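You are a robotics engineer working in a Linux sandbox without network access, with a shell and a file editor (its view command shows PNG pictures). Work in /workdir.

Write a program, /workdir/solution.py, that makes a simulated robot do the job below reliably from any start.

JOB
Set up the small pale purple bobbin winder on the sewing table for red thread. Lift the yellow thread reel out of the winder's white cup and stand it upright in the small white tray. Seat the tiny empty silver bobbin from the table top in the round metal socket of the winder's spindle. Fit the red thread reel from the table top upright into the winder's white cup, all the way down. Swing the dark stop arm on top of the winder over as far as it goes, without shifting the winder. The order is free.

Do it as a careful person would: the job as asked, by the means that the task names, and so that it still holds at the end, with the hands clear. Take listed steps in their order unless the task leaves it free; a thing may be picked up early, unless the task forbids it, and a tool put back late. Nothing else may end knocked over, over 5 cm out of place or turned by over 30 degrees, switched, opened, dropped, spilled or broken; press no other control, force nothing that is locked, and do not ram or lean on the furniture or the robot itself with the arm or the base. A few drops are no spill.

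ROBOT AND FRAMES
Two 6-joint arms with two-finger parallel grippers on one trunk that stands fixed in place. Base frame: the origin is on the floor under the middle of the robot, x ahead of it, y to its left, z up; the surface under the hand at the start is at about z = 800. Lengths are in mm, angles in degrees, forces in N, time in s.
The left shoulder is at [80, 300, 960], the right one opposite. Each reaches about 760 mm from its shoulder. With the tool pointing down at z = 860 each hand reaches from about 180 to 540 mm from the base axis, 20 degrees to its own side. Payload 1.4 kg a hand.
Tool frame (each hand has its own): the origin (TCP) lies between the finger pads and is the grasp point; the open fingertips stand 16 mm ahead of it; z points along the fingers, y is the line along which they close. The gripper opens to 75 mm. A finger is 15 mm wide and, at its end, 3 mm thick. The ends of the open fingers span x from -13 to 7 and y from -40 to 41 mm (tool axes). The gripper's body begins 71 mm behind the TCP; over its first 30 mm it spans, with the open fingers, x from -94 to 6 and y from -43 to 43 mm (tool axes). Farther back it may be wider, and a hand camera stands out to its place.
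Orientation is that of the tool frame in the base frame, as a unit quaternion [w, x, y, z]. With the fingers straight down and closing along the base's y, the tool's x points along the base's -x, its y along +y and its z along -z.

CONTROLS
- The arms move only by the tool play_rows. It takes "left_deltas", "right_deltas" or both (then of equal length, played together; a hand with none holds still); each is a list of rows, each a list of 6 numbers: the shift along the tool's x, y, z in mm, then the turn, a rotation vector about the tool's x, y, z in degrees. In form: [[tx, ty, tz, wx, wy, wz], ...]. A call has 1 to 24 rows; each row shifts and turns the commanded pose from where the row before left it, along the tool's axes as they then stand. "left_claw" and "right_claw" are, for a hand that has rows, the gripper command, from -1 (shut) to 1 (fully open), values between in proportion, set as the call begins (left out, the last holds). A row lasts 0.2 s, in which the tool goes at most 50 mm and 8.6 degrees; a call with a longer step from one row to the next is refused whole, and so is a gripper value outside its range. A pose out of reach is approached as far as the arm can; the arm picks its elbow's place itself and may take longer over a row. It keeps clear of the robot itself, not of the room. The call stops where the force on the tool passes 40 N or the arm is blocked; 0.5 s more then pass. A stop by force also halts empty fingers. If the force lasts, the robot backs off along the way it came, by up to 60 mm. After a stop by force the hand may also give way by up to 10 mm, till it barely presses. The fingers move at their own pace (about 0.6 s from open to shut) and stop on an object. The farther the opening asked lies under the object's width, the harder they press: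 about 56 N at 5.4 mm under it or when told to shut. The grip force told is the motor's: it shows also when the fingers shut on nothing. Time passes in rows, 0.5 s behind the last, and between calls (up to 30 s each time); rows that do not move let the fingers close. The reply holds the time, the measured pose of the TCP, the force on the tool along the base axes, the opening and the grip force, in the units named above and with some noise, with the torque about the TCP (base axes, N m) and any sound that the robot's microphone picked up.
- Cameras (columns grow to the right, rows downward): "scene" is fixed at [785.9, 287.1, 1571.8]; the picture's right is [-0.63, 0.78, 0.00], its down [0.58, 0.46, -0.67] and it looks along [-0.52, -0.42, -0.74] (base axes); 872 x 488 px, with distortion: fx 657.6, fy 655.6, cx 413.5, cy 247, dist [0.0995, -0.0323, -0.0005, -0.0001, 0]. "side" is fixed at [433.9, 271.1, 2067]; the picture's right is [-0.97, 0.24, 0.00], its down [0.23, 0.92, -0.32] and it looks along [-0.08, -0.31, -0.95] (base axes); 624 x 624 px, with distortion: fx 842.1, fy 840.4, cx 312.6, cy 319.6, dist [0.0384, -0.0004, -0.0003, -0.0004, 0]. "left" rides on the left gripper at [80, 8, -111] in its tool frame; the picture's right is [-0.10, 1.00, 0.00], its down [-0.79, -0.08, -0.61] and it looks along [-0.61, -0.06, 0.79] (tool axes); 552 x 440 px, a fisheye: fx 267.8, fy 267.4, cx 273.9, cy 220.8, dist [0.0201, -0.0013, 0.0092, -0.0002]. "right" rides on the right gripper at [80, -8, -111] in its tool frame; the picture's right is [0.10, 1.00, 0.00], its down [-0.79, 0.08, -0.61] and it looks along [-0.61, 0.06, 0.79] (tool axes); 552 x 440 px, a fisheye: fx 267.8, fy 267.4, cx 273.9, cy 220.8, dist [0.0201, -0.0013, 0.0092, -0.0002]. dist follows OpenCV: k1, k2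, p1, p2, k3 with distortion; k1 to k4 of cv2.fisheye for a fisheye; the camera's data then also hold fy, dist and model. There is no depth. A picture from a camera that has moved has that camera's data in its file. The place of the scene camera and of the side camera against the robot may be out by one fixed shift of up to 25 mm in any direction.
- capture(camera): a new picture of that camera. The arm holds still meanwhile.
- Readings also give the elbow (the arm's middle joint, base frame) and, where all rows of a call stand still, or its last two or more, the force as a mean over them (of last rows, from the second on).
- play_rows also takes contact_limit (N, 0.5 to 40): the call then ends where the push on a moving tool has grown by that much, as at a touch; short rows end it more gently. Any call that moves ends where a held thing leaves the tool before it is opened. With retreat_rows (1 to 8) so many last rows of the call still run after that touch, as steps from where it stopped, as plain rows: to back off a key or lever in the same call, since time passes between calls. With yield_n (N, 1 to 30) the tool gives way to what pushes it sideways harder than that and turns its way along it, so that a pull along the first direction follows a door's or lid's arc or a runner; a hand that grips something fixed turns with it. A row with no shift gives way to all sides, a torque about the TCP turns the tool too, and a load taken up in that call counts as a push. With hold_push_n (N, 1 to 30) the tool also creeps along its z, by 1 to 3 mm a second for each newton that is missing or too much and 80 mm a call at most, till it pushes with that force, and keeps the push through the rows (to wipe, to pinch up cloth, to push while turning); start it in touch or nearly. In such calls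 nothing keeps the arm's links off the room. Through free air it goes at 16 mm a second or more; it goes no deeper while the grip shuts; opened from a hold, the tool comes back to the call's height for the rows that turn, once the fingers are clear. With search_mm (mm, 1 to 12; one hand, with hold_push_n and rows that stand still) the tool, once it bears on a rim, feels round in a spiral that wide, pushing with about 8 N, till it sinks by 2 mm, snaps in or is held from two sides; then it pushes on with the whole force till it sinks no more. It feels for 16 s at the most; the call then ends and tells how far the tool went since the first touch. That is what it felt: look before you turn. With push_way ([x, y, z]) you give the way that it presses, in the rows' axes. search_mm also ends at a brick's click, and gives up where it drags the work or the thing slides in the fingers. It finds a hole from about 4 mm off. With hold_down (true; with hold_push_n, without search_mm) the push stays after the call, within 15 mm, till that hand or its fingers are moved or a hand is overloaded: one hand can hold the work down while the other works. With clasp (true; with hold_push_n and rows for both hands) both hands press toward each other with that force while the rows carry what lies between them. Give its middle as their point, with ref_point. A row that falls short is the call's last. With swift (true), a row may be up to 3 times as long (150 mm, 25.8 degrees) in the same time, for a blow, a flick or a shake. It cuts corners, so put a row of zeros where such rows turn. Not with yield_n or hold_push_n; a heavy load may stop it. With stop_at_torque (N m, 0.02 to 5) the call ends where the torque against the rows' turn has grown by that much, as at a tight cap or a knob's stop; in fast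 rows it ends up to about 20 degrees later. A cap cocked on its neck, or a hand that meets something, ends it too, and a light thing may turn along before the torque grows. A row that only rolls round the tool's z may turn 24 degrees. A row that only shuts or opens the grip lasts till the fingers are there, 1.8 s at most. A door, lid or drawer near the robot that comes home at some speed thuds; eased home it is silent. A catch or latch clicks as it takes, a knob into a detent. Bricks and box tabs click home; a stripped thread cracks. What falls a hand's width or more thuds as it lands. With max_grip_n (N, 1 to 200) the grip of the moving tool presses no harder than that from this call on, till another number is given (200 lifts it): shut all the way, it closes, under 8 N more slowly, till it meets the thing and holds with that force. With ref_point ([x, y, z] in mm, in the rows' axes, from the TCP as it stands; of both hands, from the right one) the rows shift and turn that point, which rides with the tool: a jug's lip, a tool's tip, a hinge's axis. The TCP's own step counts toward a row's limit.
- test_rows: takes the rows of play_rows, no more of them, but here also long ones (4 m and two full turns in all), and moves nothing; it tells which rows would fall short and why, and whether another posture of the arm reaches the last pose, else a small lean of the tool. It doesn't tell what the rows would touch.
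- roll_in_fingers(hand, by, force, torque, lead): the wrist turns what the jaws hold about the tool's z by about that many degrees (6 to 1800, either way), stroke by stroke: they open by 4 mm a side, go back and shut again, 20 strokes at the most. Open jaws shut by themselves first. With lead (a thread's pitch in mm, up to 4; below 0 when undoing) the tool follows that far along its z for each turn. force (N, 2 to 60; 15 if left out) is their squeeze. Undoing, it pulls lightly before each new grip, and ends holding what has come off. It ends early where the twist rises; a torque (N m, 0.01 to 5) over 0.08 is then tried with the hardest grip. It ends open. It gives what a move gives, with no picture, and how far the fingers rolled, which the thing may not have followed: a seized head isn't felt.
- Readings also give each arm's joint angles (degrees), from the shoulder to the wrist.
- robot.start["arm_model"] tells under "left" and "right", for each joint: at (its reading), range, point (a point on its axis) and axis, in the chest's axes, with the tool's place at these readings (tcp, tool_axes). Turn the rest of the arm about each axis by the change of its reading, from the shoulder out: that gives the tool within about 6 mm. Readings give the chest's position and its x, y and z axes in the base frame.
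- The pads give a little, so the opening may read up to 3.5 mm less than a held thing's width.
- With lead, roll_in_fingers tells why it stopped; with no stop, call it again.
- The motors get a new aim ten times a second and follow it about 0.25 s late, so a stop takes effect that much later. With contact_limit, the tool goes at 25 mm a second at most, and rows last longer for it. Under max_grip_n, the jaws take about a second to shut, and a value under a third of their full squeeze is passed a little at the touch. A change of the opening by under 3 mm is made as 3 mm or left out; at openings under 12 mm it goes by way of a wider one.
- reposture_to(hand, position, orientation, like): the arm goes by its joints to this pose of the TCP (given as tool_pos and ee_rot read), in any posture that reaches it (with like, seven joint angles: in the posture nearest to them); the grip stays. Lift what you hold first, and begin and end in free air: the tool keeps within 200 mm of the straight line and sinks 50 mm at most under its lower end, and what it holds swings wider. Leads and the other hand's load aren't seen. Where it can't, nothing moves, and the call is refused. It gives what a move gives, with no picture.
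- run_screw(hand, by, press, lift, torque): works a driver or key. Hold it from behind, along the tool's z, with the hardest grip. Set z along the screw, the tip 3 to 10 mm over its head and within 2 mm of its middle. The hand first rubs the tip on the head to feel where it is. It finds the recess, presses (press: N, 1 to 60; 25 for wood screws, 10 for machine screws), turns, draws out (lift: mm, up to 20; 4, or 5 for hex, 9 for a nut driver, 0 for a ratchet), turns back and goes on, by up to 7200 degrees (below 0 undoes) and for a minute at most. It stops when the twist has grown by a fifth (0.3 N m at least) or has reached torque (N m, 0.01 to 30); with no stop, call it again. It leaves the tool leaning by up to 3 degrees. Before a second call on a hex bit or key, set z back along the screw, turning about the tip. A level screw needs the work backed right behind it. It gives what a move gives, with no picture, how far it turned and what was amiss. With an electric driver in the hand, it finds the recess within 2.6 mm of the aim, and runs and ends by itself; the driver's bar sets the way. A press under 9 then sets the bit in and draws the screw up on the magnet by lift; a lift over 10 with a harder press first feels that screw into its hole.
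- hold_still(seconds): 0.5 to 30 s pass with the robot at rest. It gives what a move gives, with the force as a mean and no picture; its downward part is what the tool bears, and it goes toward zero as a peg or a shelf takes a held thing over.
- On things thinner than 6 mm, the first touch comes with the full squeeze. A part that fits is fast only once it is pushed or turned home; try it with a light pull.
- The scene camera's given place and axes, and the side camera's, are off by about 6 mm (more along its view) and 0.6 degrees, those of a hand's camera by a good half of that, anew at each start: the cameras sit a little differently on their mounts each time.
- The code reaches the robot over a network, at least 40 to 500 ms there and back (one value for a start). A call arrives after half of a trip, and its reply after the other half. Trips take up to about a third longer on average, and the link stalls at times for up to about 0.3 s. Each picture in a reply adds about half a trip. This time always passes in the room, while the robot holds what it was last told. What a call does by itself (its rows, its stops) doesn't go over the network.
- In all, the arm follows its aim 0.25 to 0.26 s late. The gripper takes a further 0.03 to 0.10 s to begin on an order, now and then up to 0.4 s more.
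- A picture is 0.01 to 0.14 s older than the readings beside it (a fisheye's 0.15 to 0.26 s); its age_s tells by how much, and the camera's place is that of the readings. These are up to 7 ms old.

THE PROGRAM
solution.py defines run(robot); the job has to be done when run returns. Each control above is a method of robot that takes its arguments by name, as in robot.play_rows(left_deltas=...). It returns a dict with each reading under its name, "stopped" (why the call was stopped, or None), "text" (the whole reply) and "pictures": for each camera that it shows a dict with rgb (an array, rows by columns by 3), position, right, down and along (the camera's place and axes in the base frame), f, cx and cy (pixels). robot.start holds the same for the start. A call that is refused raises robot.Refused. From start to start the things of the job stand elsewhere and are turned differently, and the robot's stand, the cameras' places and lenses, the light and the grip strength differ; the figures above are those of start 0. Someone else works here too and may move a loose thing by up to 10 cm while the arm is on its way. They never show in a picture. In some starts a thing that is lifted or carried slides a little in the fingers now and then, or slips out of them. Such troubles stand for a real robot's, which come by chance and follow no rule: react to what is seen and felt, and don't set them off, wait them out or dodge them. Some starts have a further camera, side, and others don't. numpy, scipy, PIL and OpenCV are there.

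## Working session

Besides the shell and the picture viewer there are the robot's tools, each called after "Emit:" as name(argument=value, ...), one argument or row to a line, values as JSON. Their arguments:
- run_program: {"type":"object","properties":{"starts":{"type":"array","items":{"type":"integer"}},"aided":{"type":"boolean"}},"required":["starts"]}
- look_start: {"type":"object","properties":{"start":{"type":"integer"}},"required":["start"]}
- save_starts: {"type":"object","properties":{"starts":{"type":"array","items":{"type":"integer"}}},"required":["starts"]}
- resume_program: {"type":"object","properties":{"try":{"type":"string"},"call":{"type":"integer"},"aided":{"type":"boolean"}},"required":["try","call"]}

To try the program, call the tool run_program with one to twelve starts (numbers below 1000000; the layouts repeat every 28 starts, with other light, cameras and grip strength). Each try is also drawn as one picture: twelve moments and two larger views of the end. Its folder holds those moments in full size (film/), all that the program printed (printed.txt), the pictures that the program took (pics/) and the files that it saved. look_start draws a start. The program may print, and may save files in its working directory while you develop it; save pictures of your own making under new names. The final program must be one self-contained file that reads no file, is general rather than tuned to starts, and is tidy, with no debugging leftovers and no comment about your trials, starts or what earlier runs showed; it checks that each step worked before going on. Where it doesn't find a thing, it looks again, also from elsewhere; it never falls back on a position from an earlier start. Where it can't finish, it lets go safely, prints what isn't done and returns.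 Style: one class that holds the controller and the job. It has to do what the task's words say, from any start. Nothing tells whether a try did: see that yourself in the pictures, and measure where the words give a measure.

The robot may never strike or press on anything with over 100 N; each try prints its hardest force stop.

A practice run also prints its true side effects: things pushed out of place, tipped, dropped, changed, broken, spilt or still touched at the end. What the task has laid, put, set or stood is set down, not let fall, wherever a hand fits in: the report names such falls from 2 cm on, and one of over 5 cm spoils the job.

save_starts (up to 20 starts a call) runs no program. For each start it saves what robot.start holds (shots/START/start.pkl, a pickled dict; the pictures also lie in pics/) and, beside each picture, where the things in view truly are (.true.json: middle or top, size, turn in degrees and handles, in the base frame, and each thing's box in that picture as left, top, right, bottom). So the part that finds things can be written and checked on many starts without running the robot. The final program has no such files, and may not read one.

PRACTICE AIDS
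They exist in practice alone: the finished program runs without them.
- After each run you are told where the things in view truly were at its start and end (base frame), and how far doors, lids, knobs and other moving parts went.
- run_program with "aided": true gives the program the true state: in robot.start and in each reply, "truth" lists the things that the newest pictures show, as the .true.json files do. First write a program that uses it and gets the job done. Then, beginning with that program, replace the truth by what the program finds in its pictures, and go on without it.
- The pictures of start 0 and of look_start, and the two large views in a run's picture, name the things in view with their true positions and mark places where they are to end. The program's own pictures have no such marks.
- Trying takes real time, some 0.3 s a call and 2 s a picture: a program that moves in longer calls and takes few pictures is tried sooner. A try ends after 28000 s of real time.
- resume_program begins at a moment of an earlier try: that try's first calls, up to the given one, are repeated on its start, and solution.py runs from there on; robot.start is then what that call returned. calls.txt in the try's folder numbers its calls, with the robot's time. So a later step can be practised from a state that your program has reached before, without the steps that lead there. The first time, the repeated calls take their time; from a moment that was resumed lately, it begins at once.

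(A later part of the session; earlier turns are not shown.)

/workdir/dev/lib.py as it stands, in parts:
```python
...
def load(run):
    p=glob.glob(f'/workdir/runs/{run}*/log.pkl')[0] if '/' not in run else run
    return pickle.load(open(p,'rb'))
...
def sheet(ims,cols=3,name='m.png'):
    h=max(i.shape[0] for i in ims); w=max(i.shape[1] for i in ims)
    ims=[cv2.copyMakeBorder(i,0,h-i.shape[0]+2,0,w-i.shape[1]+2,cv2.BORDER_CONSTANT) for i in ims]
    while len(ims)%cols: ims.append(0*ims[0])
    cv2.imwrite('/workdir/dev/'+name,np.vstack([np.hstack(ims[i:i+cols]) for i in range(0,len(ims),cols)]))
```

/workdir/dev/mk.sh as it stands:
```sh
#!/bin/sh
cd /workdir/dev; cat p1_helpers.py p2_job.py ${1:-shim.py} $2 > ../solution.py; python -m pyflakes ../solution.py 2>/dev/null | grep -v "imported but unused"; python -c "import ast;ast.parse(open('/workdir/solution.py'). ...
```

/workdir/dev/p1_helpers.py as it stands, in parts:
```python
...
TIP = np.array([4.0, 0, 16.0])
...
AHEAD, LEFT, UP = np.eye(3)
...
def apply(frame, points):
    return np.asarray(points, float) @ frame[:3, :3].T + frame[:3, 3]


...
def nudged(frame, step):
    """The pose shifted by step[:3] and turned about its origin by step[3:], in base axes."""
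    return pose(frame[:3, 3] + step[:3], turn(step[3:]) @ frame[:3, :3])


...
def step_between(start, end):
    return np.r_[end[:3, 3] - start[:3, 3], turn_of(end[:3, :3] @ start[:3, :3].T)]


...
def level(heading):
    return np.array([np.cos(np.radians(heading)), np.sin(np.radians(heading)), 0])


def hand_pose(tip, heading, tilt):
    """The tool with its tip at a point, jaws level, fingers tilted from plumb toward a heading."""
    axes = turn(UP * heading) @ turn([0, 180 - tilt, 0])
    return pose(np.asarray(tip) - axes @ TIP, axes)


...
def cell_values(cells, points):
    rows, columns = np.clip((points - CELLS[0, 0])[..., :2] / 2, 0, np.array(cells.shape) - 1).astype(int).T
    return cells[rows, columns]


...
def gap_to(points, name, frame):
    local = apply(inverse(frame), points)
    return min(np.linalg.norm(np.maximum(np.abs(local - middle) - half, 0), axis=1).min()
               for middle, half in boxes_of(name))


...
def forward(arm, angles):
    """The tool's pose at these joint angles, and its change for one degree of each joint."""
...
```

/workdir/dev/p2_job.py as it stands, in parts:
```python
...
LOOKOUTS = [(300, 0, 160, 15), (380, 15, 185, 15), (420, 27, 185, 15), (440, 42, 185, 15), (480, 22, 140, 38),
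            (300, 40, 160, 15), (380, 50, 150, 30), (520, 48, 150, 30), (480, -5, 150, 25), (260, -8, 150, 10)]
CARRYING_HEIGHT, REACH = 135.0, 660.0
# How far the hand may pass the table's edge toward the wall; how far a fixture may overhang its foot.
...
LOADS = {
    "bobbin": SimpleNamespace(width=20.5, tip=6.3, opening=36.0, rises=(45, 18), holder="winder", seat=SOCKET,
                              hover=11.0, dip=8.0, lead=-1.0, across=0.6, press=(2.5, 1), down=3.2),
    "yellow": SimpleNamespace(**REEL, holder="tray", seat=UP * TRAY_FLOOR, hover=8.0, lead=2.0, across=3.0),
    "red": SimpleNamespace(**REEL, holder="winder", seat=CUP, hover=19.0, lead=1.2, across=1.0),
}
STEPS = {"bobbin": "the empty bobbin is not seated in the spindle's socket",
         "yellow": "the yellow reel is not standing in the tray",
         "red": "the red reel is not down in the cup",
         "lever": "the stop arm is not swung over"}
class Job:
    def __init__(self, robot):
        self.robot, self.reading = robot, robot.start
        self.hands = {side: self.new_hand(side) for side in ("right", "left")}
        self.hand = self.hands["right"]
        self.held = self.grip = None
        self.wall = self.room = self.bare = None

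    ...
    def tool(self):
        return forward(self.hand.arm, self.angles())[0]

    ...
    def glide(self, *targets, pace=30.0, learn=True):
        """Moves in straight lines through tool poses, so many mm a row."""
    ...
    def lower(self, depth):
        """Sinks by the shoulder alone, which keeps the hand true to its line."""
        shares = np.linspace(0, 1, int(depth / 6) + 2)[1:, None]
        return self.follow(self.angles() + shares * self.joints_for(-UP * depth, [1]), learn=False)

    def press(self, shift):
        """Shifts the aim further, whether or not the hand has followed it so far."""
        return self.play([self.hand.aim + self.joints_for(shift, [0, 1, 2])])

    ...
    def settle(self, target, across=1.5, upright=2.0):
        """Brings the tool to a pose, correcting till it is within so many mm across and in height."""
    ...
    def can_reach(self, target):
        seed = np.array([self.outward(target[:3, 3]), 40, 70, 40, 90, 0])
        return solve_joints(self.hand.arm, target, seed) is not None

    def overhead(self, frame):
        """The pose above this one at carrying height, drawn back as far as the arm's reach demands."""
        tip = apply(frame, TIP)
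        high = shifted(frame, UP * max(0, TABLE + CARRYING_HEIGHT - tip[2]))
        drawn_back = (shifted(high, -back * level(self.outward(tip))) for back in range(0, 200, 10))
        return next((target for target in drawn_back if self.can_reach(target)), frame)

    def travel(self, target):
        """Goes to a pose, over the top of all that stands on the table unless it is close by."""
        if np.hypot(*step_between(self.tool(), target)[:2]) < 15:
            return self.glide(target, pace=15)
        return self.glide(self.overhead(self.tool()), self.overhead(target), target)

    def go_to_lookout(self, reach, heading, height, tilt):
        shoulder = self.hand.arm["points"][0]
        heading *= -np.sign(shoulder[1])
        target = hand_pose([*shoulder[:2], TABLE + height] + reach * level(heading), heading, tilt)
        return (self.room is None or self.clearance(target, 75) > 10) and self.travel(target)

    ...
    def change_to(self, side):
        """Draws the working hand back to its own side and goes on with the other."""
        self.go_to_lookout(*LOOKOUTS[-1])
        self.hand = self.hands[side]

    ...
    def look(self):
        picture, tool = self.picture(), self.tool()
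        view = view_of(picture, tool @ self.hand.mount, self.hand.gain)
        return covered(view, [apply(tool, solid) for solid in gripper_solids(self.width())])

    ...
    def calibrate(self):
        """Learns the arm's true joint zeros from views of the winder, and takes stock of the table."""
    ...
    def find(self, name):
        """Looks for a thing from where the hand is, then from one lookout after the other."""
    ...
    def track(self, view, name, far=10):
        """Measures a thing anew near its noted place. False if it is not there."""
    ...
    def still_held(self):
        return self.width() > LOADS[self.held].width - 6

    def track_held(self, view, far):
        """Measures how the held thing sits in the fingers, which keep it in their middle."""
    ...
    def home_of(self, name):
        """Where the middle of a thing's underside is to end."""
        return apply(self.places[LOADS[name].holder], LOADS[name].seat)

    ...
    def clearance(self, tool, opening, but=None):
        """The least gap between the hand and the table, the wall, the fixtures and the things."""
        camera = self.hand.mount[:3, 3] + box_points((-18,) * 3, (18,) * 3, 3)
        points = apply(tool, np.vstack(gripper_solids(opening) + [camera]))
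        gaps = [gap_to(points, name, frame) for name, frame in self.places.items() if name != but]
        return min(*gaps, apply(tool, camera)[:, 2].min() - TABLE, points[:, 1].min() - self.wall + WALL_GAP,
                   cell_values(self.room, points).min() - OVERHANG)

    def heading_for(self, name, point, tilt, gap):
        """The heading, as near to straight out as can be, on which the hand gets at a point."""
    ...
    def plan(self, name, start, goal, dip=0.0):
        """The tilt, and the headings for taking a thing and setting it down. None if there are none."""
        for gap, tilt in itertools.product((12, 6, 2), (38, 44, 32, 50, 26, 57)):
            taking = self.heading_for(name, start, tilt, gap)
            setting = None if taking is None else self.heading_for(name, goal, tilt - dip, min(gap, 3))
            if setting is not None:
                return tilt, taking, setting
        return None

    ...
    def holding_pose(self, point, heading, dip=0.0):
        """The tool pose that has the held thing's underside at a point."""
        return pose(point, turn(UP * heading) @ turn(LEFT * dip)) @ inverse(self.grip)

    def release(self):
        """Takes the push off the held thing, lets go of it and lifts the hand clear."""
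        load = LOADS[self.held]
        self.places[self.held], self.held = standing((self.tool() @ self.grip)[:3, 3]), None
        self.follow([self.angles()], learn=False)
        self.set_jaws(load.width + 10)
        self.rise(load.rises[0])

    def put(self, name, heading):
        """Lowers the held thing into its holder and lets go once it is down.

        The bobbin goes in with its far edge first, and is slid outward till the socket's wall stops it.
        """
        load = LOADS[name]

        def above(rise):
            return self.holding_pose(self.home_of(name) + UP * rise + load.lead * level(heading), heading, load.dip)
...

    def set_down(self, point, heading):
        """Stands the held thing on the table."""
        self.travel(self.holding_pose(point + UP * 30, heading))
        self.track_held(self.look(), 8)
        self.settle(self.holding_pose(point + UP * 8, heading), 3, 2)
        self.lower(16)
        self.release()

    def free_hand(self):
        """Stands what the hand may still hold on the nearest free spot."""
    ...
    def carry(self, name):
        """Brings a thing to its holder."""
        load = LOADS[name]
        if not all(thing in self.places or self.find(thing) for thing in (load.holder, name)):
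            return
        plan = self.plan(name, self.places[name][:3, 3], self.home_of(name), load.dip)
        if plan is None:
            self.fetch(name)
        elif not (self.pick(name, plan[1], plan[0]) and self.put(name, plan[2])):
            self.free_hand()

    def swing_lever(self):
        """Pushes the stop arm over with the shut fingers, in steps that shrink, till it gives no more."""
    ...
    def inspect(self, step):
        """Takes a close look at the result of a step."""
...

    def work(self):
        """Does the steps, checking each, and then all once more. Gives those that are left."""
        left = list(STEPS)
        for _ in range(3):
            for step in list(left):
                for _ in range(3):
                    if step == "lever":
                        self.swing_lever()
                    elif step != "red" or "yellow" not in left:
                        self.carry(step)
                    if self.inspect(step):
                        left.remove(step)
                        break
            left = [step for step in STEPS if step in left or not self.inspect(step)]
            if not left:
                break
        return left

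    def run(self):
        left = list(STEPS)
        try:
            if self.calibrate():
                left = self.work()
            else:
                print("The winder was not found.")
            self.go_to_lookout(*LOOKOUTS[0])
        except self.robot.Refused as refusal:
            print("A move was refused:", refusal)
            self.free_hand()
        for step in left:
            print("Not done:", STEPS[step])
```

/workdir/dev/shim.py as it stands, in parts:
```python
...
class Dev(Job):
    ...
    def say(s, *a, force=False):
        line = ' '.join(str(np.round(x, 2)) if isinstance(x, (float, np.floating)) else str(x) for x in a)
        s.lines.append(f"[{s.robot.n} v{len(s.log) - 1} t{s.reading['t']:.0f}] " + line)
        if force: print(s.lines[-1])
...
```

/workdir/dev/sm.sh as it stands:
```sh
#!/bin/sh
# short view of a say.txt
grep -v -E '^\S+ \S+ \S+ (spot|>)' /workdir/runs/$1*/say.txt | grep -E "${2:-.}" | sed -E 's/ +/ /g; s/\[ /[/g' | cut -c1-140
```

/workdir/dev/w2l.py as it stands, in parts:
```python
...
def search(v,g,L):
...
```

```bash
cd /workdir/dev; cp p1_helpers.py p1_v017.py; cp p2_job.py p2_v017.py
cat > st.sh <<'E'
#!/bin/sh
# per start: large in-hand changes, number of looks per put, bobbin's last states
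for d in /workdir/runs/$1_start*; do python - "$d" <<'P'
import re,sys
L=open(sys.argv[1]+'/say.txt').read().split('\n'); out=[]; n=0; last=[]
for l in L:
    m=re.search(r'held (\w+) w ([\d.]+) \[([^]]*)\] \(([\d.]+)',l)
    if m:
        v=[float(x) for x in m[3].split()]
        if abs(v[0])>1.8 or abs(v[1])>1.8 or abs(v[2])>3 or float(m[4])<0.5: out.append(f'HELD {m[1]} {v} {m[4]}')
    if '> put' in l: n=0; last=[]
    if 'me [' in l: n+=1; last.append(re.search(r'me \[([^]]*)\]',l)[1].split()[2])
    m=re.search(r'< put (\w+) (\w+)',l)
    if m: out.append(f'{m[1][0]}:'+','.join(last))
    if re.search(r'fetch|free_hand|> find|settle',l) and '<' not in l: out.append(re.sub(r' +',' ',l.split('] ',1)[1])[:45])
print(sys.argv[1].split('start')[-1],' '.join(out))
P
done
E
chmod +x st.sh; ./st.sh 017
```

```text
1000 b:24.5,12.1,3.6,1.2 y:29.6,7.6,2.2 r:47.2,18.7,0.6
20 b:22.9,11.3,3.8,1.1 settle 6 [ 0. -0.3 0.3 -0.2 0.2 0.2] True y:29.6,7.2,3.1 r:45.5,19.4,0.1
2001 settle 8 [-0.2 -0.2 0.3 0.1 -0.1 0. ] True b:30.2,11.5,11.2,4.5,1. y:28.2,5.9,3. r:40.1,19.5,18.9,19.1,1.3
21 b:34.1,11.,11.,11.2,2. settle 6 [ 0.5 0.2 0.2 -0. 0.1 0.1] True y:27.4,6.3,2.1 r:49.8,17.7,-0.
22 b:27.7,11.7,9.9,1.5 HELD yellow [1.0, 2.0, -1.2] 0.72 y:29.1,8.,1.2 r:42.5,20.2,0.5
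23 settle 8 [-0.4 0.1 -0.5 0.2 -0.5 -0.1] True b:34.1,10.9,4.4,2. HELD yellow [1.9, 0.8, -1.3] 0.61 HELD yellow [-0.0, -0.0, -0.0] 0.45 y:27.4,5.9,1.6 r:52.4,17.6,0.1
24 > free_hand > find bobbin settle 7 [-0.1 -0.3 -1.1 -0.1 0.4 0. ] True b:35.7,9.3,4.,2.8 y:30.6,6.6,1. r:42.9,17.,-0.1
25 settle 8 [-0.7 0.4 0. 0.4 -0.3 0.2] True settle 13 [-0.4 -0.2 0.5 -0.2 0.2 -0.2] True b:31.2,11.7,3.7,1.2 y:30.3,7.2,2.9 r:46.3,19.2,-0.1
26 settle 14 [ 0. -0.3 -0.5 0.2 -0.3 -0.1] False b:25.5,11.,9.9,10.4,11.4,2.6 HELD yellow [1.0, 4.1, -0.0] 0.62 HELD yellow [0.0, 0.0, 0.0] 0.41 y:33.2,8.6,3.2 settle 12 [-0.3 0.9 -0.3 0.2 0.3 0.5] True r:48.2,18.3,2.2
29 settle 6 [-0.1 -0.4 -0.9 0. -0.1 -0.1] True b:33.4,9.,3. y:32.1,6.4,2.9 settle 10 [-0.8 -0.3 0.4 -0.3 0.5 0.2] True r:49.8,19.6,2.6
3002 > free_hand > find bobbin b:31.3,12.,1.5 HELD yellow [0.0, -0.0, 0.0] 0.45 y:28.8,7.1,1.9 r:48.7,19.3,-0.1
55 settle 6 [-0.3 -0.1 -0.6 0.2 -0.6 -0.1] True b:35.2,10.9,10.9,11.4,4.8,3.9,0.6 settle 7 [-0.2 0.5 -0.7 -0.3 0.2 -0.1] True y:30.5,7.3,1.2 r:52.,18.3,1.
```

```bash
cd /workdir/dev; ./sm.sh 017_start26 | sed -n '3,45p' | cut -c1-130
```

```text
[22 v6 t28] track bobbin True [454.5 72.9 805.3] [-3.1 -0.1 5.2] (0.87, 53) lean 0 
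[25 v7 t31] track bobbin True [454.7 74.8 803.7] [-0.4 1.3 -0.8] (0.98, 64) lean 0 
[28 v8 t34] track bobbin True [455.3 75.3 803.6] [0.3 1. -0.3] (0.93, 62) lean 0 
[31 v9 t36] track bobbin True [455.3 74.8 804.6] [0.2 0.2 0.7] (0.91, 61) lean 0 
[35 v10 t40] held bobbin w 18.4 [0. 0.8 -0.2] (0.78, 35) tip [-1.8 0. 5.2]
[35 v10 t40] < pick bobbin True
[38 v11 t46] held bobbin w 18.4 [-0.2 -0.2 -1.7] (0.78, 35) tip [-1.4 0. 5.5]
[38 v11 t46] track winder True [578.2 -80.9 803.6] [1.8 0.8 3.6] (0.87, 172) me [-5.5 0.4 25.5]
[44 v12 t52] track winder True [578.1 -81.6 802.8] [-0.1 -0.8 -0.7] (0.88, 169) me [-1. 0.8 11. ]
[58 v12 t67] settle 14 [0. -0.3 -0.5 0.2 -0.3 -0.1] False
[60 v13 t68] track winder True [578.3 -80.9 803.6] [0.2 0.7 0.8] (0.88, 168) me [-0.9 -1.1 9.9]
[65 v14 t72] track winder True [577.6 -80. 803. ] [-0.7 1. -0.6] (0.88, 168) me [-0.2 -1. 10.4]
[70 v15 t76] track winder True [577.4 -79.1 802.9] [-0.2 0.9 -0. ] (0.87, 167) me [-1. -1.1 11.4]
[73 v16 t79] track winder True [577.2 -79.2 802.7] [-0.2 -0.2 -0.2] (0.87, 159) me [-0.3 -0.9 2.6]
[76 v16 t85] < release None
[76 v16 t85] < put bobbin True
[79 v17 t88] track winder True [577. -78.9 803. ] [-0.2 0.3 0.3] (0.84, 132) 
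[79 v17 t88] track bobbin True [587.4 -99.4 860.9] [0.1 0. 0.1] (0.81, 29) lean 3 
[79 v17 t88] < inspect bobbin True
[79 v17 t88] plan yellow right [38. 27.3 29. ]
[84 v18 t95] track yellow True [585. -25. 858.] [-3.2 2.3 2.7] (0.98, 45) 
[90 v19 t101] track yellow True [584.6 -26. 859. ] [-1. -1.3 1.7] (0.7, 32) 
[97 v20 t108] track yellow True [585.4 -25.8 858.9] [0.7 -0.2 0.2] (0.69, 33) 
[101 v21 t113] held yellow w 25.7 [1. 4.1 -0. ] (0.62, 31) tip [-1.9 0. 27.7]
[101 v21 t113] < pick yellow True
[104 v22 t117] held yellow w 25.7 [0. 0. 0.] (0.41, 21) tip [-1.9 0. 27.7]
[104 v22 t117] track tray True [419.6 -100.2 799.3] [3.4 2.3 -0.1] (0.98, 53) me [-0.3 -0.5 33.2]
[107 v23 t120] track tray True [419.6 -100.1 799.7] [-0. 0.1 0.3] (0.94, 51) me [2.4 1.4 8.6]
[110 v24 t123] track tray True [421.3 -99.5 799.4] [1.7 0.6 -0.3] (0.94, 50) me [1. 0.9 3.2]
[113 v24 t128] < release None
[113 v24 t128] < put yellow True
[116 v25 t131] track tray True [420. -100.1 799.2] [-1.3 -0.6 -0.2] (0.79, 37) 
[116 v25 t131] track yellow True [425.1 -97.2 804.7] [5. 2.9 1.5] (0.68, 50) 
[116 v25 t131] < inspect yellow True
[116 v25 t131] plan red right [38. 1.4 27.6]
[120 v26 t137] track red True [390.1 -292. 798.1] [2.8 -0.1 -1.9] (0.78, 58) 
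[124 v27 t142] track red True [389.8 -291.3 798.8] [0.2 0.8 0.2] (0.91, 67) 
[126 v28 t143] track red True [389.9 -291.3 798.7] [0.5 0.4 -0.2] (0.88, 65) 
[130 v29 t148] held red w 25.7 [0.6 0.1 -0.3] (0.86, 44) tip [-1.7 -0. 29.3]
[130 v29 t148] < pick red True
[133 v30 t153] held red w 25.7 [-0.2 0.3 -0.7] (0.62, 31) tip [-1.2 -0. 29. ]
[133 v30 t153] track winder True [576.3 -78.6 803.7] [-0.7 0.3 0.7] (0.82, 85) me [5.2 -0.5 48.2]
[145 v30 t167] settle 12 [-0.3 0.9 -0.3 0.2 0.3 0.5] True
```

```bash
cd /workdir/dev; cat > cov.py <<'E'
from lib import *
class R: start=pickle.load(open('/workdir/shots/0/start.pkl','rb'))
L=load(sys.argv[1]); name=sys.argv[2]
j=Job(R); j.room,j.wall,j.bare=L['room'],L['wall'],L['bare']
first=next(l for l in L['log'] if 'winder' in l['places'])
P={k:v for k,v in first['places'].items() if k!=name}
for h in j.hands.values(): h.places=dict(P)
j.hands['right'].arm=L['hands']['right']['arm']
print({k:v[:3,3].round() for k,v in P.items()}, j.wall)
ys=np.arange(280,-101,-20) if name=='bobbin' else np.arange(-140,-481,-20)
print('    '+''.join(f'{y:5d}' for y in ys[::1]))
for x in range(700,279,-30):
    row=''
    for y in ys:
        p=np.array([x,y,800.])
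        if min(gap_to(p[None]+UP*5,k,f) for k,f in P.items())<12 or cell_values(j.room,p[None])[0]<12: row+='    #'; continue
        j.hand=j.hands['right']
        pl=None
        for gap,tilt in itertools.product((2,),(38, 44, 32, 50, 26, 57)):
            if j.heading_for(name,p,tilt,gap) is not None: pl=tilt;break
        if pl: row+=f'{pl:5d}'; continue
        j.hand=j.hands['left']
        ok=any(j.heading_for(name,p,t,2) is not None for t in (38,44,32,50,26,57))
        row+='    L' if ok else '    .'
    print(f'{x:4d}'+row)
E
python cov.py 016_start18 bobbin & python cov.py 016_start7 bobbin > c2.txt & python cov.py 016_start18 red > c3.txt; wait; cat c2.txt c3.txt
```

```text
{'winder': array([587., -87., 800.]), 'yellow': array([598., -34., 855.]), 'tray': array([ 427., -107.,  799.]), 'red': array([ 463., -336.,  800.])} -432.0
      280  260  240  220  200  180  160  140  120  100   80   60   40   20    0  -20  -40  -60  -80 -100
 700    .    .    #    #    #    #    .    .    .    .    L    L    .    .    .    .    .    .    .    .
 670    #    #    #    #    #    #    .    .    .    L    L    L    L    .    .    .    .    .    .    .
 640    #    #    #    #    #    #    .    .    .    L    L    L    L    .    #    #    #    #    #    #
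 610    #    #    #    #    #    #    .    .    .   50   50   50    L    .    #    #    #    #    #    #
 580    .    .    #    #    #    #    .    .   50   44   44   38   50    .    #    #    #    #    #    #
 550    L    L    .    .    .    .   50   44   44   38   38   38   38    L    #    #    #    #    #    #
 520    L    L    L    L   50   44   44   38   38   38   38   38   38   38    #    #    #    #    #    #
 490    L    L   50   50   44   44   38   38   38   38   38   38   38   38   38   38   38   38   38   38
 460    L   50   50   44   44   38   38   38   38   38   38   38   38   38   38   38    #    #    #    #
 430   50   50   44   38   38   38   38   38   38   38   38   38   38   38   38   38    #    #    #    #
 400   50   44   38   38   38   38   38   38   38   38   38   38   38   38   38   38    #    #    #    #
 370   44   44   38   38   38   38   38   38   38   38   38   38   38   38   38   38   38   38   38   38
 340   44   38   38   38   38   38   38   38   38   38   38   38   38   38   38   38   38   38   38   38
 310   38   38   38   38   38   38   38   38   38   38   38   38   38   38   38   38   38   38   38   38
 280   38   38   38   38   38   38   38   38   38   38   38   38   38   38   38   38   38   38   38   38
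{'winder': array([525., -93., 800.]), 'yellow': array([536., -37., 855.]), 'tray': array([ 365., -111.,  800.]), 'red': array([ 524., -308.,  800.])} -436.0
      280  260  240  220  200  180  160  140  120  100   80   60   40   20    0  -20  -40  -60  -80 -100
 700    .    #    #    #    #    #    .    .    .    .    L    L    .    .    .    .    .    .    .   50
 670    #    #    #    #    #    #    #    .    .    .    L    L    L    L    L    L    .    .   50   50
 640    #    #    #    #    #    #    #    .    .    L    L    L    L    L    L    .    .    .    .   38
 610    #    #    #    #    #    #    #    .    .    L   50   50    L    L    .    .    .    .    .    .
 580    #    #    #    #    #    #    .    .    .   50   44   38   50    L    #    #    #    #    #    #
 550    #    #    #    #    #    #    .    .    .   50   38   38   38    L    #    #    #    #    #    #
 520    #    #    #    #    #    #    .    .   44   44   38   38   38    L    #    #    #    #    #    #
 490    .    .    .    .    .    .    .   44   38   38   38   38   38    L    #    #    #    #    #    #
 460    L    L   50   50   50   44   38   38   38   38   38   38   38   38    #    #    #    #    #    #
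 430   50   50   44   38   38   38   38   38   38   38   38   38   38   38   38   38   38   38   38   38
 400   50   44   38   38   38   38   38   38   38   38   38   38   38   38   38   38    #    #    #    #
 370   44   44   38   38   38   38   38   38   38   38   38   38   38   38   38   38    #    #    #    #
 340   44   38   38   38   38   38   38   38   38   38   38   38   38   38   38   38    #    #    #    #
 310   38   38   38   38   38   38   38   38   38   38   38   38   38   38   38   38   38   38   38   38
 280   38   38   38   38   38   38   38   38   38   38   38   38   38   38   38   38   38   38   38   38
{'winder': array([587., -87., 800.]), 'yellow': array([598., -34., 855.]), 'tray': array([ 427., -107.,  799.]), 'bobbin': array([436., 172., 800.])} -432.0
     -140 -160 -180 -200 -220 -240 -260 -280 -300 -320 -340 -360 -380 -400 -420 -440 -460 -480
 700   50   44   44   44   44   44   44   44   44   44   44   44   44   50   57    .    .    .
 670    .   38   38   38   38   38   38   38   38   38   38   38   38   44   57    .    .    .
 640    #    #    #   50   38   38   38   38   38   38   38   38   38   44   50    .    .    .
 610    #    #    #   50   38   38   38   38   38   38   38   38   38   38   50    .    .    .
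 580    #    #    #   50   38   38   38   38   38   38   38   38   38   38   50    .    .    .
 550    #    #    #   38   38   38   38   38   38   38   38   38   38   38   50    .    .    .
 520    #    #    #   38   38   38   38   38   38   38   38   38   38   38   50    .    .    .
 490   38   38   38   38   38   38   38   38   38   38   38   38   38   38   50    .    .    .
 460    #    #    #   38   38   38   38   38   38   38   38   38   38   38   50    .    .    .
 430    #    #    #   38   38   38   38   38   38   38   38   38   38   38   50    .    .    .
 400    #    #    #   38   38   38   38   38   38   38   38   38   38   38   50    .    .    .
 370   38   38   38   38   38   38   38   38   38   38   38   38   38   38   44    .    .    .
 340   38   38   38   38   38   38   38   38   38   38   38   38   38   38   44    .    .    .
 310   38   38   38   38   38   38   38   38   38   38   38   38   38   38   44    .    .    .
 280   38   38   38   38   38   38   38   38   38   38   38   38   38   38   44    .    .    .
```

```bash
cd /workdir/dev; grep -h " plan " ../runs/01[567]*/say.txt | sed -E 's/^[^]]*\] //; s/ +/ /g; s/\[ /[/' | awk '{print $2,$3,$4}' | sort | uniq -c; grep " plan " ../runs/01[567]*/say.txt | grep -v "\[ *38" | sed -E 's/ +/ /g; s/.*runs.//' | cut -c1-100; python - <<'E'
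import cv2,pickle,numpy as np
ims=[]
for n in (7,18):
    s=pickle.load(open(f'/workdir/shots/{n}/start.pkl','rb'))
    ims.append(s['pictures']['scene']['rgb'][...,::-1])
cv2.imwrite('/workdir/dev/m.png',np.hstack([cv2.resize(i,(800,448)) for i in ims]))
E
```

```text
     30 bobbin right [38.
      4 bobbin right [44.
     29 red right [38.
      1 red right [44.
     30 yellow right [38.
015_start19/say.txt:[90 v23 t94] plan red right [ 44. -64.9 27.8]
015_start27/say.txt:[17 v5 t19] plan bobbin right [ 44. -14.3 20.1]
016_start16/say.txt:[17 v5 t18] plan bobbin right [44. 43.9 18.9]
017_start29/say.txt:[17 v5 t18] plan bobbin right [ 44. -16.1 20.1]
017_start55/say.txt:[17 v5 t20] plan bobbin right [ 44. -14.3 20. ]
```

View /workdir/dev/m.png

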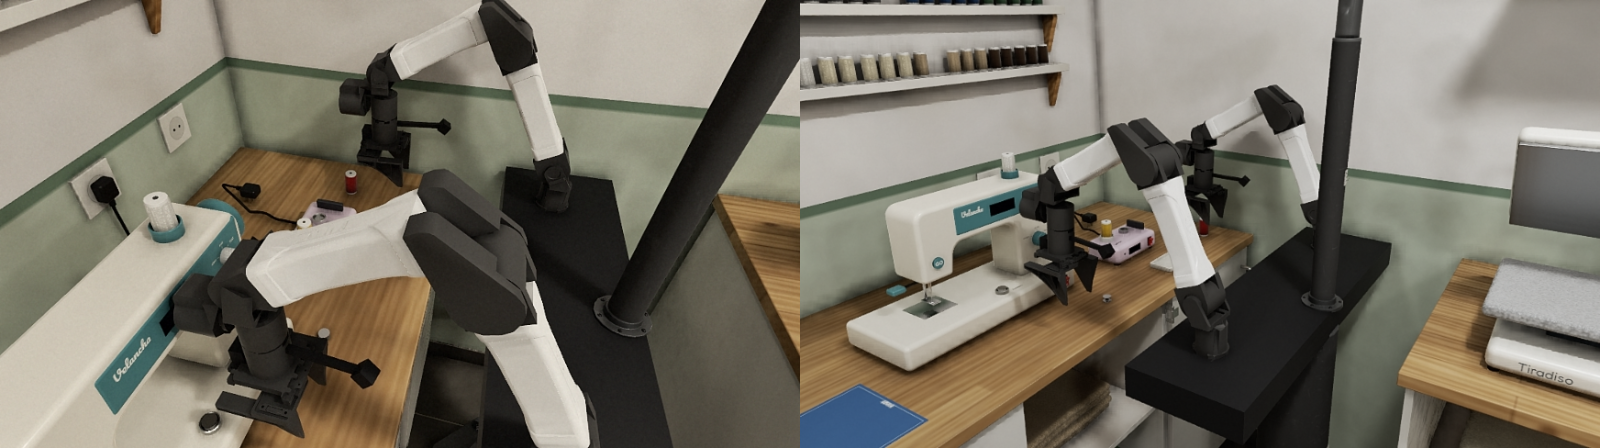

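```bash
cd /workdir/dev; python - <<'E'
s=open('p2_job.py').read()
def rep(a,b):
    global s
    assert s.count(a)==1,(s.count(a),a)
    s=s.replace(a,b)
rep('''CARRYING_HEIGHT, REACH''','''RESTS = {"right": (260, 0, 170, 10), "left": (250, -30, 170, 10)}
CARRYING_HEIGHT, REACH''')
rep('''        self.hand = self.hands["right"]
''','''        self.hand = self.hands["left"]
        self.undone = list(STEPS)
''')
rep('''        self.go_to_lookout(*LOOKOUTS[-1])
        self.hand = self.hands[side]''','''        self.go_to_lookout(*RESTS[self.hand.side])
        self.hand = self.hands[side]''')
a=s.index('    def put(self'); b=s.index('    def set_down(self')
s=s[:a]+'''    def insert(self, name, heading):
        """Lowers the held thing into its holder. True once it is seen to be down.

        The bobbin goes in with its far edge first, and is slid outward till the socket's wall stops it.
        """
        load = LOADS[name]

        def above(rise):
            return self.holding_pose(self.home_of(name) + UP * rise + load.lead * level(heading), heading, load.dip)

        def measure(far=0):
            view = self.look()
            if far:
                self.track_held(view, far)
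            return self.still_held() and self.track(view, load.holder, 12)

        if not (self.travel(above(load.hover + 22)) and measure(8)):
            return False
        for _ in range(4):
            self.settle(above(load.hover), load.across, 1.5)
            if not measure():
                return False
            if np.hypot(*step_between(self.tool(), above(load.hover))[:2]) < load.across + 0.2:
                break
        self.lower(load.hover + 3)
        for _ in range(4):
            if not measure():
                return False
            if (self.tool() @ self.grip)[2, 3] < self.home_of(name)[2] + load.down:
                return True
            self.press(load.press[0] * level(heading) - load.press[1] * UP)
        return False

    def put(self, name, tilt):
        """Sets the held thing in its holder, which is sought anew after each failure."""
        load = LOADS[name]
        for _ in range(3):
            heading = self.heading_for(name, self.home_of(name), tilt - load.dip, 2)
            if heading is None:
                return False
            if self.insert(name, heading):
                self.release()
                return True
            self.glide(self.overhead(self.tool()), pace=10)
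            if not (self.still_held() and (self.track(self.look(), load.holder) or self.find(load.holder))):
                return False
        return False

'''+s[b:]
rep('''            setting = None if taking is None else self.heading_for(name, goal, tilt - dip, min(gap, 3))''',
'''            setting = None if taking is None else self.heading_for(name, goal, tilt - dip, 2)''')
rep('self.put(name, plan[2])','self.put(name, plan[0])')
a=s.index('    def work(self')
s=s[:a]+'''    def work(self):
        """Does the steps, checking each, and then checks them all once more."""
        for _ in range(3):
            for step in list(self.undone):
                for _ in range(3):
                    if step == "lever":
                        self.swing_lever()
                    elif step != "red" or "yellow" not in self.undone:
                        self.carry(step)
                    if self.inspect(step):
                        self.undone.remove(step)
                        break
            self.undone = [step for step in STEPS if step in self.undone or not self.inspect(step)]
            if not self.undone:
                break

    def run(self):
        try:
            self.change_to("right")
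            if self.calibrate():
                self.work()
            else:
                print("The winder was not found.")
            self.go_to_lookout(*RESTS["right"])
        except self.robot.Refused as refusal:
            print("A move was refused:", refusal)
            self.free_hand()
        for step in self.undone:
            print("Not done:", STEPS[step])
'''
open('p2_job.py','w').write(s)
E
cat > f_fetch.py <<'E'


_plan = Dev.plan; USED = []
def plan(s, name, *a):
    if name == 'bobbin' and not USED:
        USED.append(1); return None
    return _plan(s, name, *a)
Dev.plan = plan
E
./mk.sh shim.py f_fetch.py; cat > w4.py <<'E'
from lib import *
class R: start=pickle.load(open('/workdir/shots/0/start.pkl','rb'))
for run in ('016_start18','016_start7','017_start21'):
    L=load(run); j=Job(R); j.room,j.wall,j.bare=L['room'],L['wall'],L['bare']
    sh=j.hand.arm['points'][0]; prev=None; out=[]
    for r,h,z,t in [RESTS['left']]+LOOKOUTS:
        T=hand_pose([*sh[:2],800+z]+r*level(-h),-h,t); c=j.clearance(T,75)
        if c>10 and j.can_reach(T):
            out.append((r,h,round(c), None if prev is None else round(min(j.clearance(nudged(prev,k*step_between(prev,T)),75) for k in np.linspace(0,1,8))))); prev=T
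    print(run,out)
E
python w4.py
```

```text
016_start18 [(250, -30, 217, None), (300, 0, 127, 127), (380, 15, 46, 46), (420, 27, 58, 40), (440, 42, 163, 58), (480, 22, 19, 19), (300, 40, 197, 19), (380, 50, 197, 197), (520, 48, 197, 197), (260, -8, 165, 120)]
016_start7 [(250, -30, 133, None), (300, 0, 60, 60), (440, 42, 115, 32), (300, 40, 129, 109), (380, 50, 172, 129), (520, 48, 173, 164), (260, -8, 90, 52)]
017_start21 [(250, -30, 182, None), (300, 0, 106, 106), (380, 15, 34, 34), (420, 27, 45, 34), (440, 42, 130, 45), (480, 22, 20, 20), (300, 40, 196, 20), (380, 50, 197, 196), (520, 48, 180, 180), (260, -8, 134, 115)]
```

Emit:
run_program(
  starts=[7,29],
)

```text
start 7: the program ran to its end; ended at 264 s after 241 calls; force stops 0; side effects: none; picture: runs/018_start7/film.png
truly, at the start (base frame, mm): thread reel middle [540.0, -35.0, 883.0], turned 90.0 degrees; bobbin tray top [370.0, -110.0, 803.0], turned 90.0 degrees; empty bobbin middle [444.0, 135.0, 806.0], turned 92.0 degrees; winder spindle top [540.0, -110.0, 858.0], turned -90.0 degrees; thread reel middle [530.0, -304.0, 828.0], turned -5.0 degrees; winder reel cup top [540.0, -35.0, 855.0], turned -90.0 degrees; bobbin winder stop arm middle [530.0, -153.0, 867.0], turned to 0.0 degrees (shut 0.0, open 25.0); wound bobbin middle [525.0, 350.0, 866.0], turned 90.0 degrees; sewing machine power switch middle [485.0, 190.0, 832.0], turned to -0.0 degrees (shut 0.0, open 24.0); sewing machine stitch dial middle [540.0, 210.0, 940.0], turned to -60.0 degrees (shut -60.0, open 60.0); bobbin winder power switch middle [470.0, -145.0, 829.0], turned to -0.0 degrees (shut 0.0, open 24.0); sewing machine middle [592.0, 378.0, 953.0], turned -90.0 degrees; bobbin tray middle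 [370.0, -110.0, 807.0], turned 90.0 degrees; sewing machine speed dial middle [540.0, 205.0, 1040.0], turned to -60.0 degrees (shut -60.0, open 60.0); bobbin winder spindle middle [540.0, -110.0, 858.0], turned to -0.0 degrees (shut 0.0, open 360.0); sewing machine start key middle [548.0, 480.0, 975.0], slid to -0.0 (shut 0.0, open 3.0)
truly, at the end (base frame, mm): thread reel middle [374.0, -107.0, 832.0], turned 93.0 degrees; bobbin tray top [371.0, -109.0, 803.0], turned 90.0 degrees; empty bobbin middle [540.0, -111.0, 864.0], turned 51.0 degrees; winder spindle top [540.0, -110.0, 858.0], turned -69.0 degrees; thread reel middle [539.0, -36.0, 883.0], turned 24.0 degrees; winder reel cup top [540.0, -35.0, 855.0], turned -90.0 degrees; bobbin winder stop arm middle [533.0, -141.0, 867.0], turned to 25.0 degrees (shut 0.0, open 25.0); bobbin winder power switch middle [470.0, -145.0, 829.0], turned to -0.0 degrees (shut 0.0, open 24.0); bobbin tray middle [371.0, -109.0, 807.0], turned 90.0 degrees; sewing machine start key middle [548.0, 480.0, 975.0], slid to -0.0 (shut 0.0, open 3.0); wound bobbin middle [525.0, 350.0, 866.0], turned 90.0 degrees; bobbin winder spindle middle [540.0, -110.0, 858.0], turned to 20.8 degrees (shut 0.0, open 360.0); sewing machine needle bar middle [588.0, 480.0, 917.0], slid to -0.0 (shut 0.0, open 18.0); bobbin winder middle [530.0, -90.0, 834.0], turned -90.0 degrees; sewing machine middle [592.0, 378.0, 953.0], turned -90.0 degrees; sewing machine stitch dial middle [540.0, 210.0, 940.0], turned to -60.0 degrees (shut -60.0, open 60.0)
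truly, parts that move: bobbin winder stop arm turns from 0 (shut) to 25 (open) degrees: 0 at the start, 0 to 25 on the way, 25 at the end; sewing machine power switch turns from 0 (shut) to 24 (open) degrees: -0 at the start, -0 to -0 on the way, -0 at the end; sewing machine stitch dial turns from -60 (shut) to 60 (open) degrees: -60 at the start, -60 to -60 on the way, -60 at the end; bobbin winder power switch turns from 0 (shut) to 24 (open) degrees: -0 at the start, -0 to -0 on the way, -0 at the end; sewing machine speed dial turns from -60 (shut) to 60 (open) degrees: -60 at the start, -60 to -60 on the way, -60 at the end; bobbin winder spindle turns from 0 (shut) to 360 (open) degrees: -0 at the start, -0 to 20.8 on the way, 20.8 at the end; sewing machine start key slides from 0 (shut) to 3 (open) mm: -0 at the start, -0 to -0 on the way, -0 at the end; sewing machine needle bar slides from 0 (shut) to 18 (open) mm: -0 at the start, -0 to -0 on the way, -0 at the end
[71 v18 t90] < inspect bobbin False

start 29: the program ran to its end; ended at 612 s after 516 calls; force stops 0; side effects: thread reel was dropped, not set down; picture: runs/018_start29/film.png
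truly, at the start (base frame, mm): thread reel middle [590.0, -35.0, 883.0], turned 90.0 degrees; bobbin tray top [420.0, -110.0, 803.0], turned 90.0 degrees; empty bobbin middle [562.0, 32.0, 806.0], turned -93.0 degrees; winder spindle top [590.0, -110.0, 858.0], turned -90.0 degrees; thread reel middle [580.0, -342.0, 828.0], turned 19.0 degrees; winder reel cup top [590.0, -35.0, 855.0], turned -90.0 degrees; bobbin winder stop arm middle [580.0, -153.0, 867.0], turned to 0.0 degrees (shut 0.0, open 25.0); sewing machine power switch middle [535.0, 190.0, 832.0], turned to -0.0 degrees (shut 0.0, open 24.0); wound bobbin middle [575.0, 350.0, 866.0], turned 90.0 degrees; bobbin winder power switch middle [520.0, -145.0, 829.0], turned to -0.0 degrees (shut 0.0, open 24.0); bobbin tray middle [420.0, -110.0, 807.0], turned 90.0 degrees; sewing machine stitch dial middle [590.0, 210.0, 940.0], turned to -60.0 degrees (shut -60.0, open 60.0); sewing machine middle [642.0, 378.0, 953.0], turned -90.0 degrees; sewing machine speed dial middle [590.0, 205.0, 1040.0], turned to -60.0 degrees (shut -60.0, open 60.0); bobbin winder spindle middle [590.0, -110.0, 858.0], turned to -0.0 degrees (shut 0.0, open 360.0); sewing machine start key middle [598.0, 480.0, 975.0], slid to -0.0 (shut 0.0, open 3.0)
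truly, at the end (base frame, mm): thread reel middle [423.0, -108.0, 832.0], turned 91.0 degrees; bobbin tray top [421.0, -110.0, 803.0], turned 90.0 degrees; empty bobbin middle [589.0, -110.0, 864.0], turned -89.0 degrees; winder spindle top [590.0, -110.0, 858.0], turned -88.0 degrees; thread reel middle [583.0, -209.0, 814.0], turned -1.0 degrees; winder reel cup top [590.0, -35.0, 855.0], turned -90.0 degrees; bobbin winder stop arm middle [583.0, -141.0, 867.0], turned to 25.0 degrees (shut 0.0, open 25.0); bobbin tray middle [421.0, -110.0, 807.0], turned 90.0 degrees; bobbin winder power switch middle [520.0, -145.0, 829.0], turned to -0.0 degrees (shut 0.0, open 24.0); sewing machine start key middle [598.0, 480.0, 975.0], slid to -0.0 (shut 0.0, open 3.0); wound bobbin middle [575.0, 350.0, 866.0], turned 90.0 degrees; bobbin winder spindle middle [590.0, -110.0, 858.0], turned to 1.6 degrees (shut 0.0, open 360.0); bobbin winder middle [580.0, -90.0, 834.0], turned -90.0 degrees; sewing machine needle bar middle [638.0, 480.0, 917.0], slid to -0.0 (shut 0.0, open 18.0); sewing machine power switch middle [535.0, 190.0, 832.0], turned to -0.0 degrees (shut 0.0, open 24.0); sewing machine stitch dial middle [590.0, 210.0, 940.0], turned to -60.0 degrees (shut -60.0, open 60.0)
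truly, parts that move: bobbin winder stop arm turns from 0 (shut) to 25 (open) degrees: 0 at the start, 0 to 25 on the way, 25 at the end; sewing machine power switch turns from 0 (shut) to 24 (open) degrees: -0 at the start, -0 to -0 on the way, -0 at the end; bobbin winder power switch turns from 0 (shut) to 24 (open) degrees: -0 at the start, -0 to -0 on the way, -0 at the end; sewing machine stitch dial turns from -60 (shut) to 60 (open) degrees: -60 at the start, -60 to -60 on the way, -60 at the end; sewing machine speed dial turns from -60 (shut) to 60 (open) degrees: -60 at the start, -60 to -60 on the way, -60 at the end; bobbin winder spindle turns from 0 (shut) to 360 (open) degrees: -0 at the start, -0 to 2.4 on the way, 1.6 at the end; sewing machine start key slides from 0 (shut) to 3 (open) mm: -0 at the start, -0 to -0 on the way, -0 at the end; sewing machine needle bar slides from 0 (shut) to 18 (open) mm: -0 at the start, -0 to -0 on the way, -0 at the end
[115 v30 t135] STOPPED stopped in row 10 (right hand): the held thing left the tool; the commanded pose is now the measured one
[116 v30 t139] < put red False
[119 v31 t143] < inspect red False
[151 v42 t182] < find red False
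[154 v43 t187] < inspect red False
[186 v54 t225] < find red False
[189 v55 t230] < inspect red False
[266 v79 t311] < find red False
[269 v80 t317] < inspect red False
[301 v91 t355] < find red False
[304 v92 t360] < inspect red False
[336 v103 t399] < find red False
[339 v104 t404] < inspect red False
[342 v105 t407] < inspect bobbin False
[433 v131 t506] < find red False
[436 v132 t511] < inspect red False
[468 v143 t550] < find red False
[471 v144 t555] < inspect red False
[503 v155 t594] < find red False
[506 v156 t599] < inspect red False
Not done: the red reel is not down in the cup
```

```bash
cd /workdir/dev
./sm.sh 018_start29 | grep -E "^\[(1[01][0-9]|34[0-9]) " | cut -c1-150;  sed -n '113,118p' ../runs/018_start29/calls.txt; cat > w5.py <<'E'
from lib import *
L=load('018_start29')
ims=[]
for i in (30,31,33,34,37,41):
    V,T,l=view(L,i)
    ims.append(np.clip(V['rgb'],0,255).astype(np.uint8)[...,::-1].copy())
sheet(ims)
m=[m for m in L['moves'] if m['n']==115][0]; H=L['hands']['right']
for q in (m['q0'],*m['path'][::2],m['q']): print(apply(forward(H['arm'],q)[0],TIP))
E
python w5.py
```

```text
[103 v27 t125] track red True [584.1 -342.1 799.8] [0.7 -3.1 0.5] (0.78, 58) 
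[108 v28 t130] track red True [584.1 -341. 799.5] [-0.1 1. -0.2] (0.84, 62) 
[110 v29 t131] track red True [584. -341. 799.5] [-0.3 0.4 0.1] (0.91, 67) 
[114 v30 t135] held red w 25.7 [0.3 0.3 -0.4] (0.58, 29) tip [-2.5 0. 28.8]
[114 v30 t135] < pick red True
[115 v30 t135] STOPPED stopped in row 10 (right hand): the held thing left the tool; the commanded pose is now the measured one
[116 v30 t139] < put red False
[116 v30 t139] < free_hand None
[119 v31 t143] track winder True [580.2 -85.6 803. ] [-0.9 -1.1 1.2] (0.91, 94) 
[119 v31 t143] track red False [590.6 -30.8 858.1] [0. 0. 0.] (0.15, 7) 
[119 v31 t143] < inspect red False
[342 v105 t407] track winder True [581.1 -86.1 802. ] [1.5 -1.6 -0.9] (0.88, 141) 
[342 v105 t407] track bobbin False [591.6 -106.3 859.8] [0. 0. 0.] (0.5, 18) lean 0 
[342 v105 t407] < inspect bobbin False
[345 v106 t410] track tray True [423.6 -103.8 799.8] [0. 0.4 -0.1] (0.84, 41) 
[345 v106 t410] track yellow True [425. -102.7 805.2] [1.3 1.2 1.4] (0.82, 61) 
[345 v106 t410] < inspect yellow True
[348 v107 t414] track winder True [581.5 -86.8 801.5] [0.4 -0.7 -0.5] (0.89, 175) 
[348 v107 t414] lever 24.93 [-1.9 -60.6 138.6] [-4.6, -0.8, -1.0] 
[348 v107 t414] < inspect lever True
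113 135.4 s play_rows
114 135.4 s capture
115 138.4 s play_rows
116 139.3 s play_rows
117 141.9 s play_rows
118 142.7 s play_rows
[ 579.91 -342.42  850.28]
[ 579.91 -342.42  878.52]
[ 579.91 -342.42  935.  ]
[ 581.86 -285.68  935.  ]
[ 583.75 -228.94  935.  ]
[ 585.57 -172.21  935.  ]
[ 587.32 -115.48  935.  ]
[589.02 -58.78 935.  ]
[589.85 -30.44 926.95]
[ 585.04 -199.31  933.66]
```

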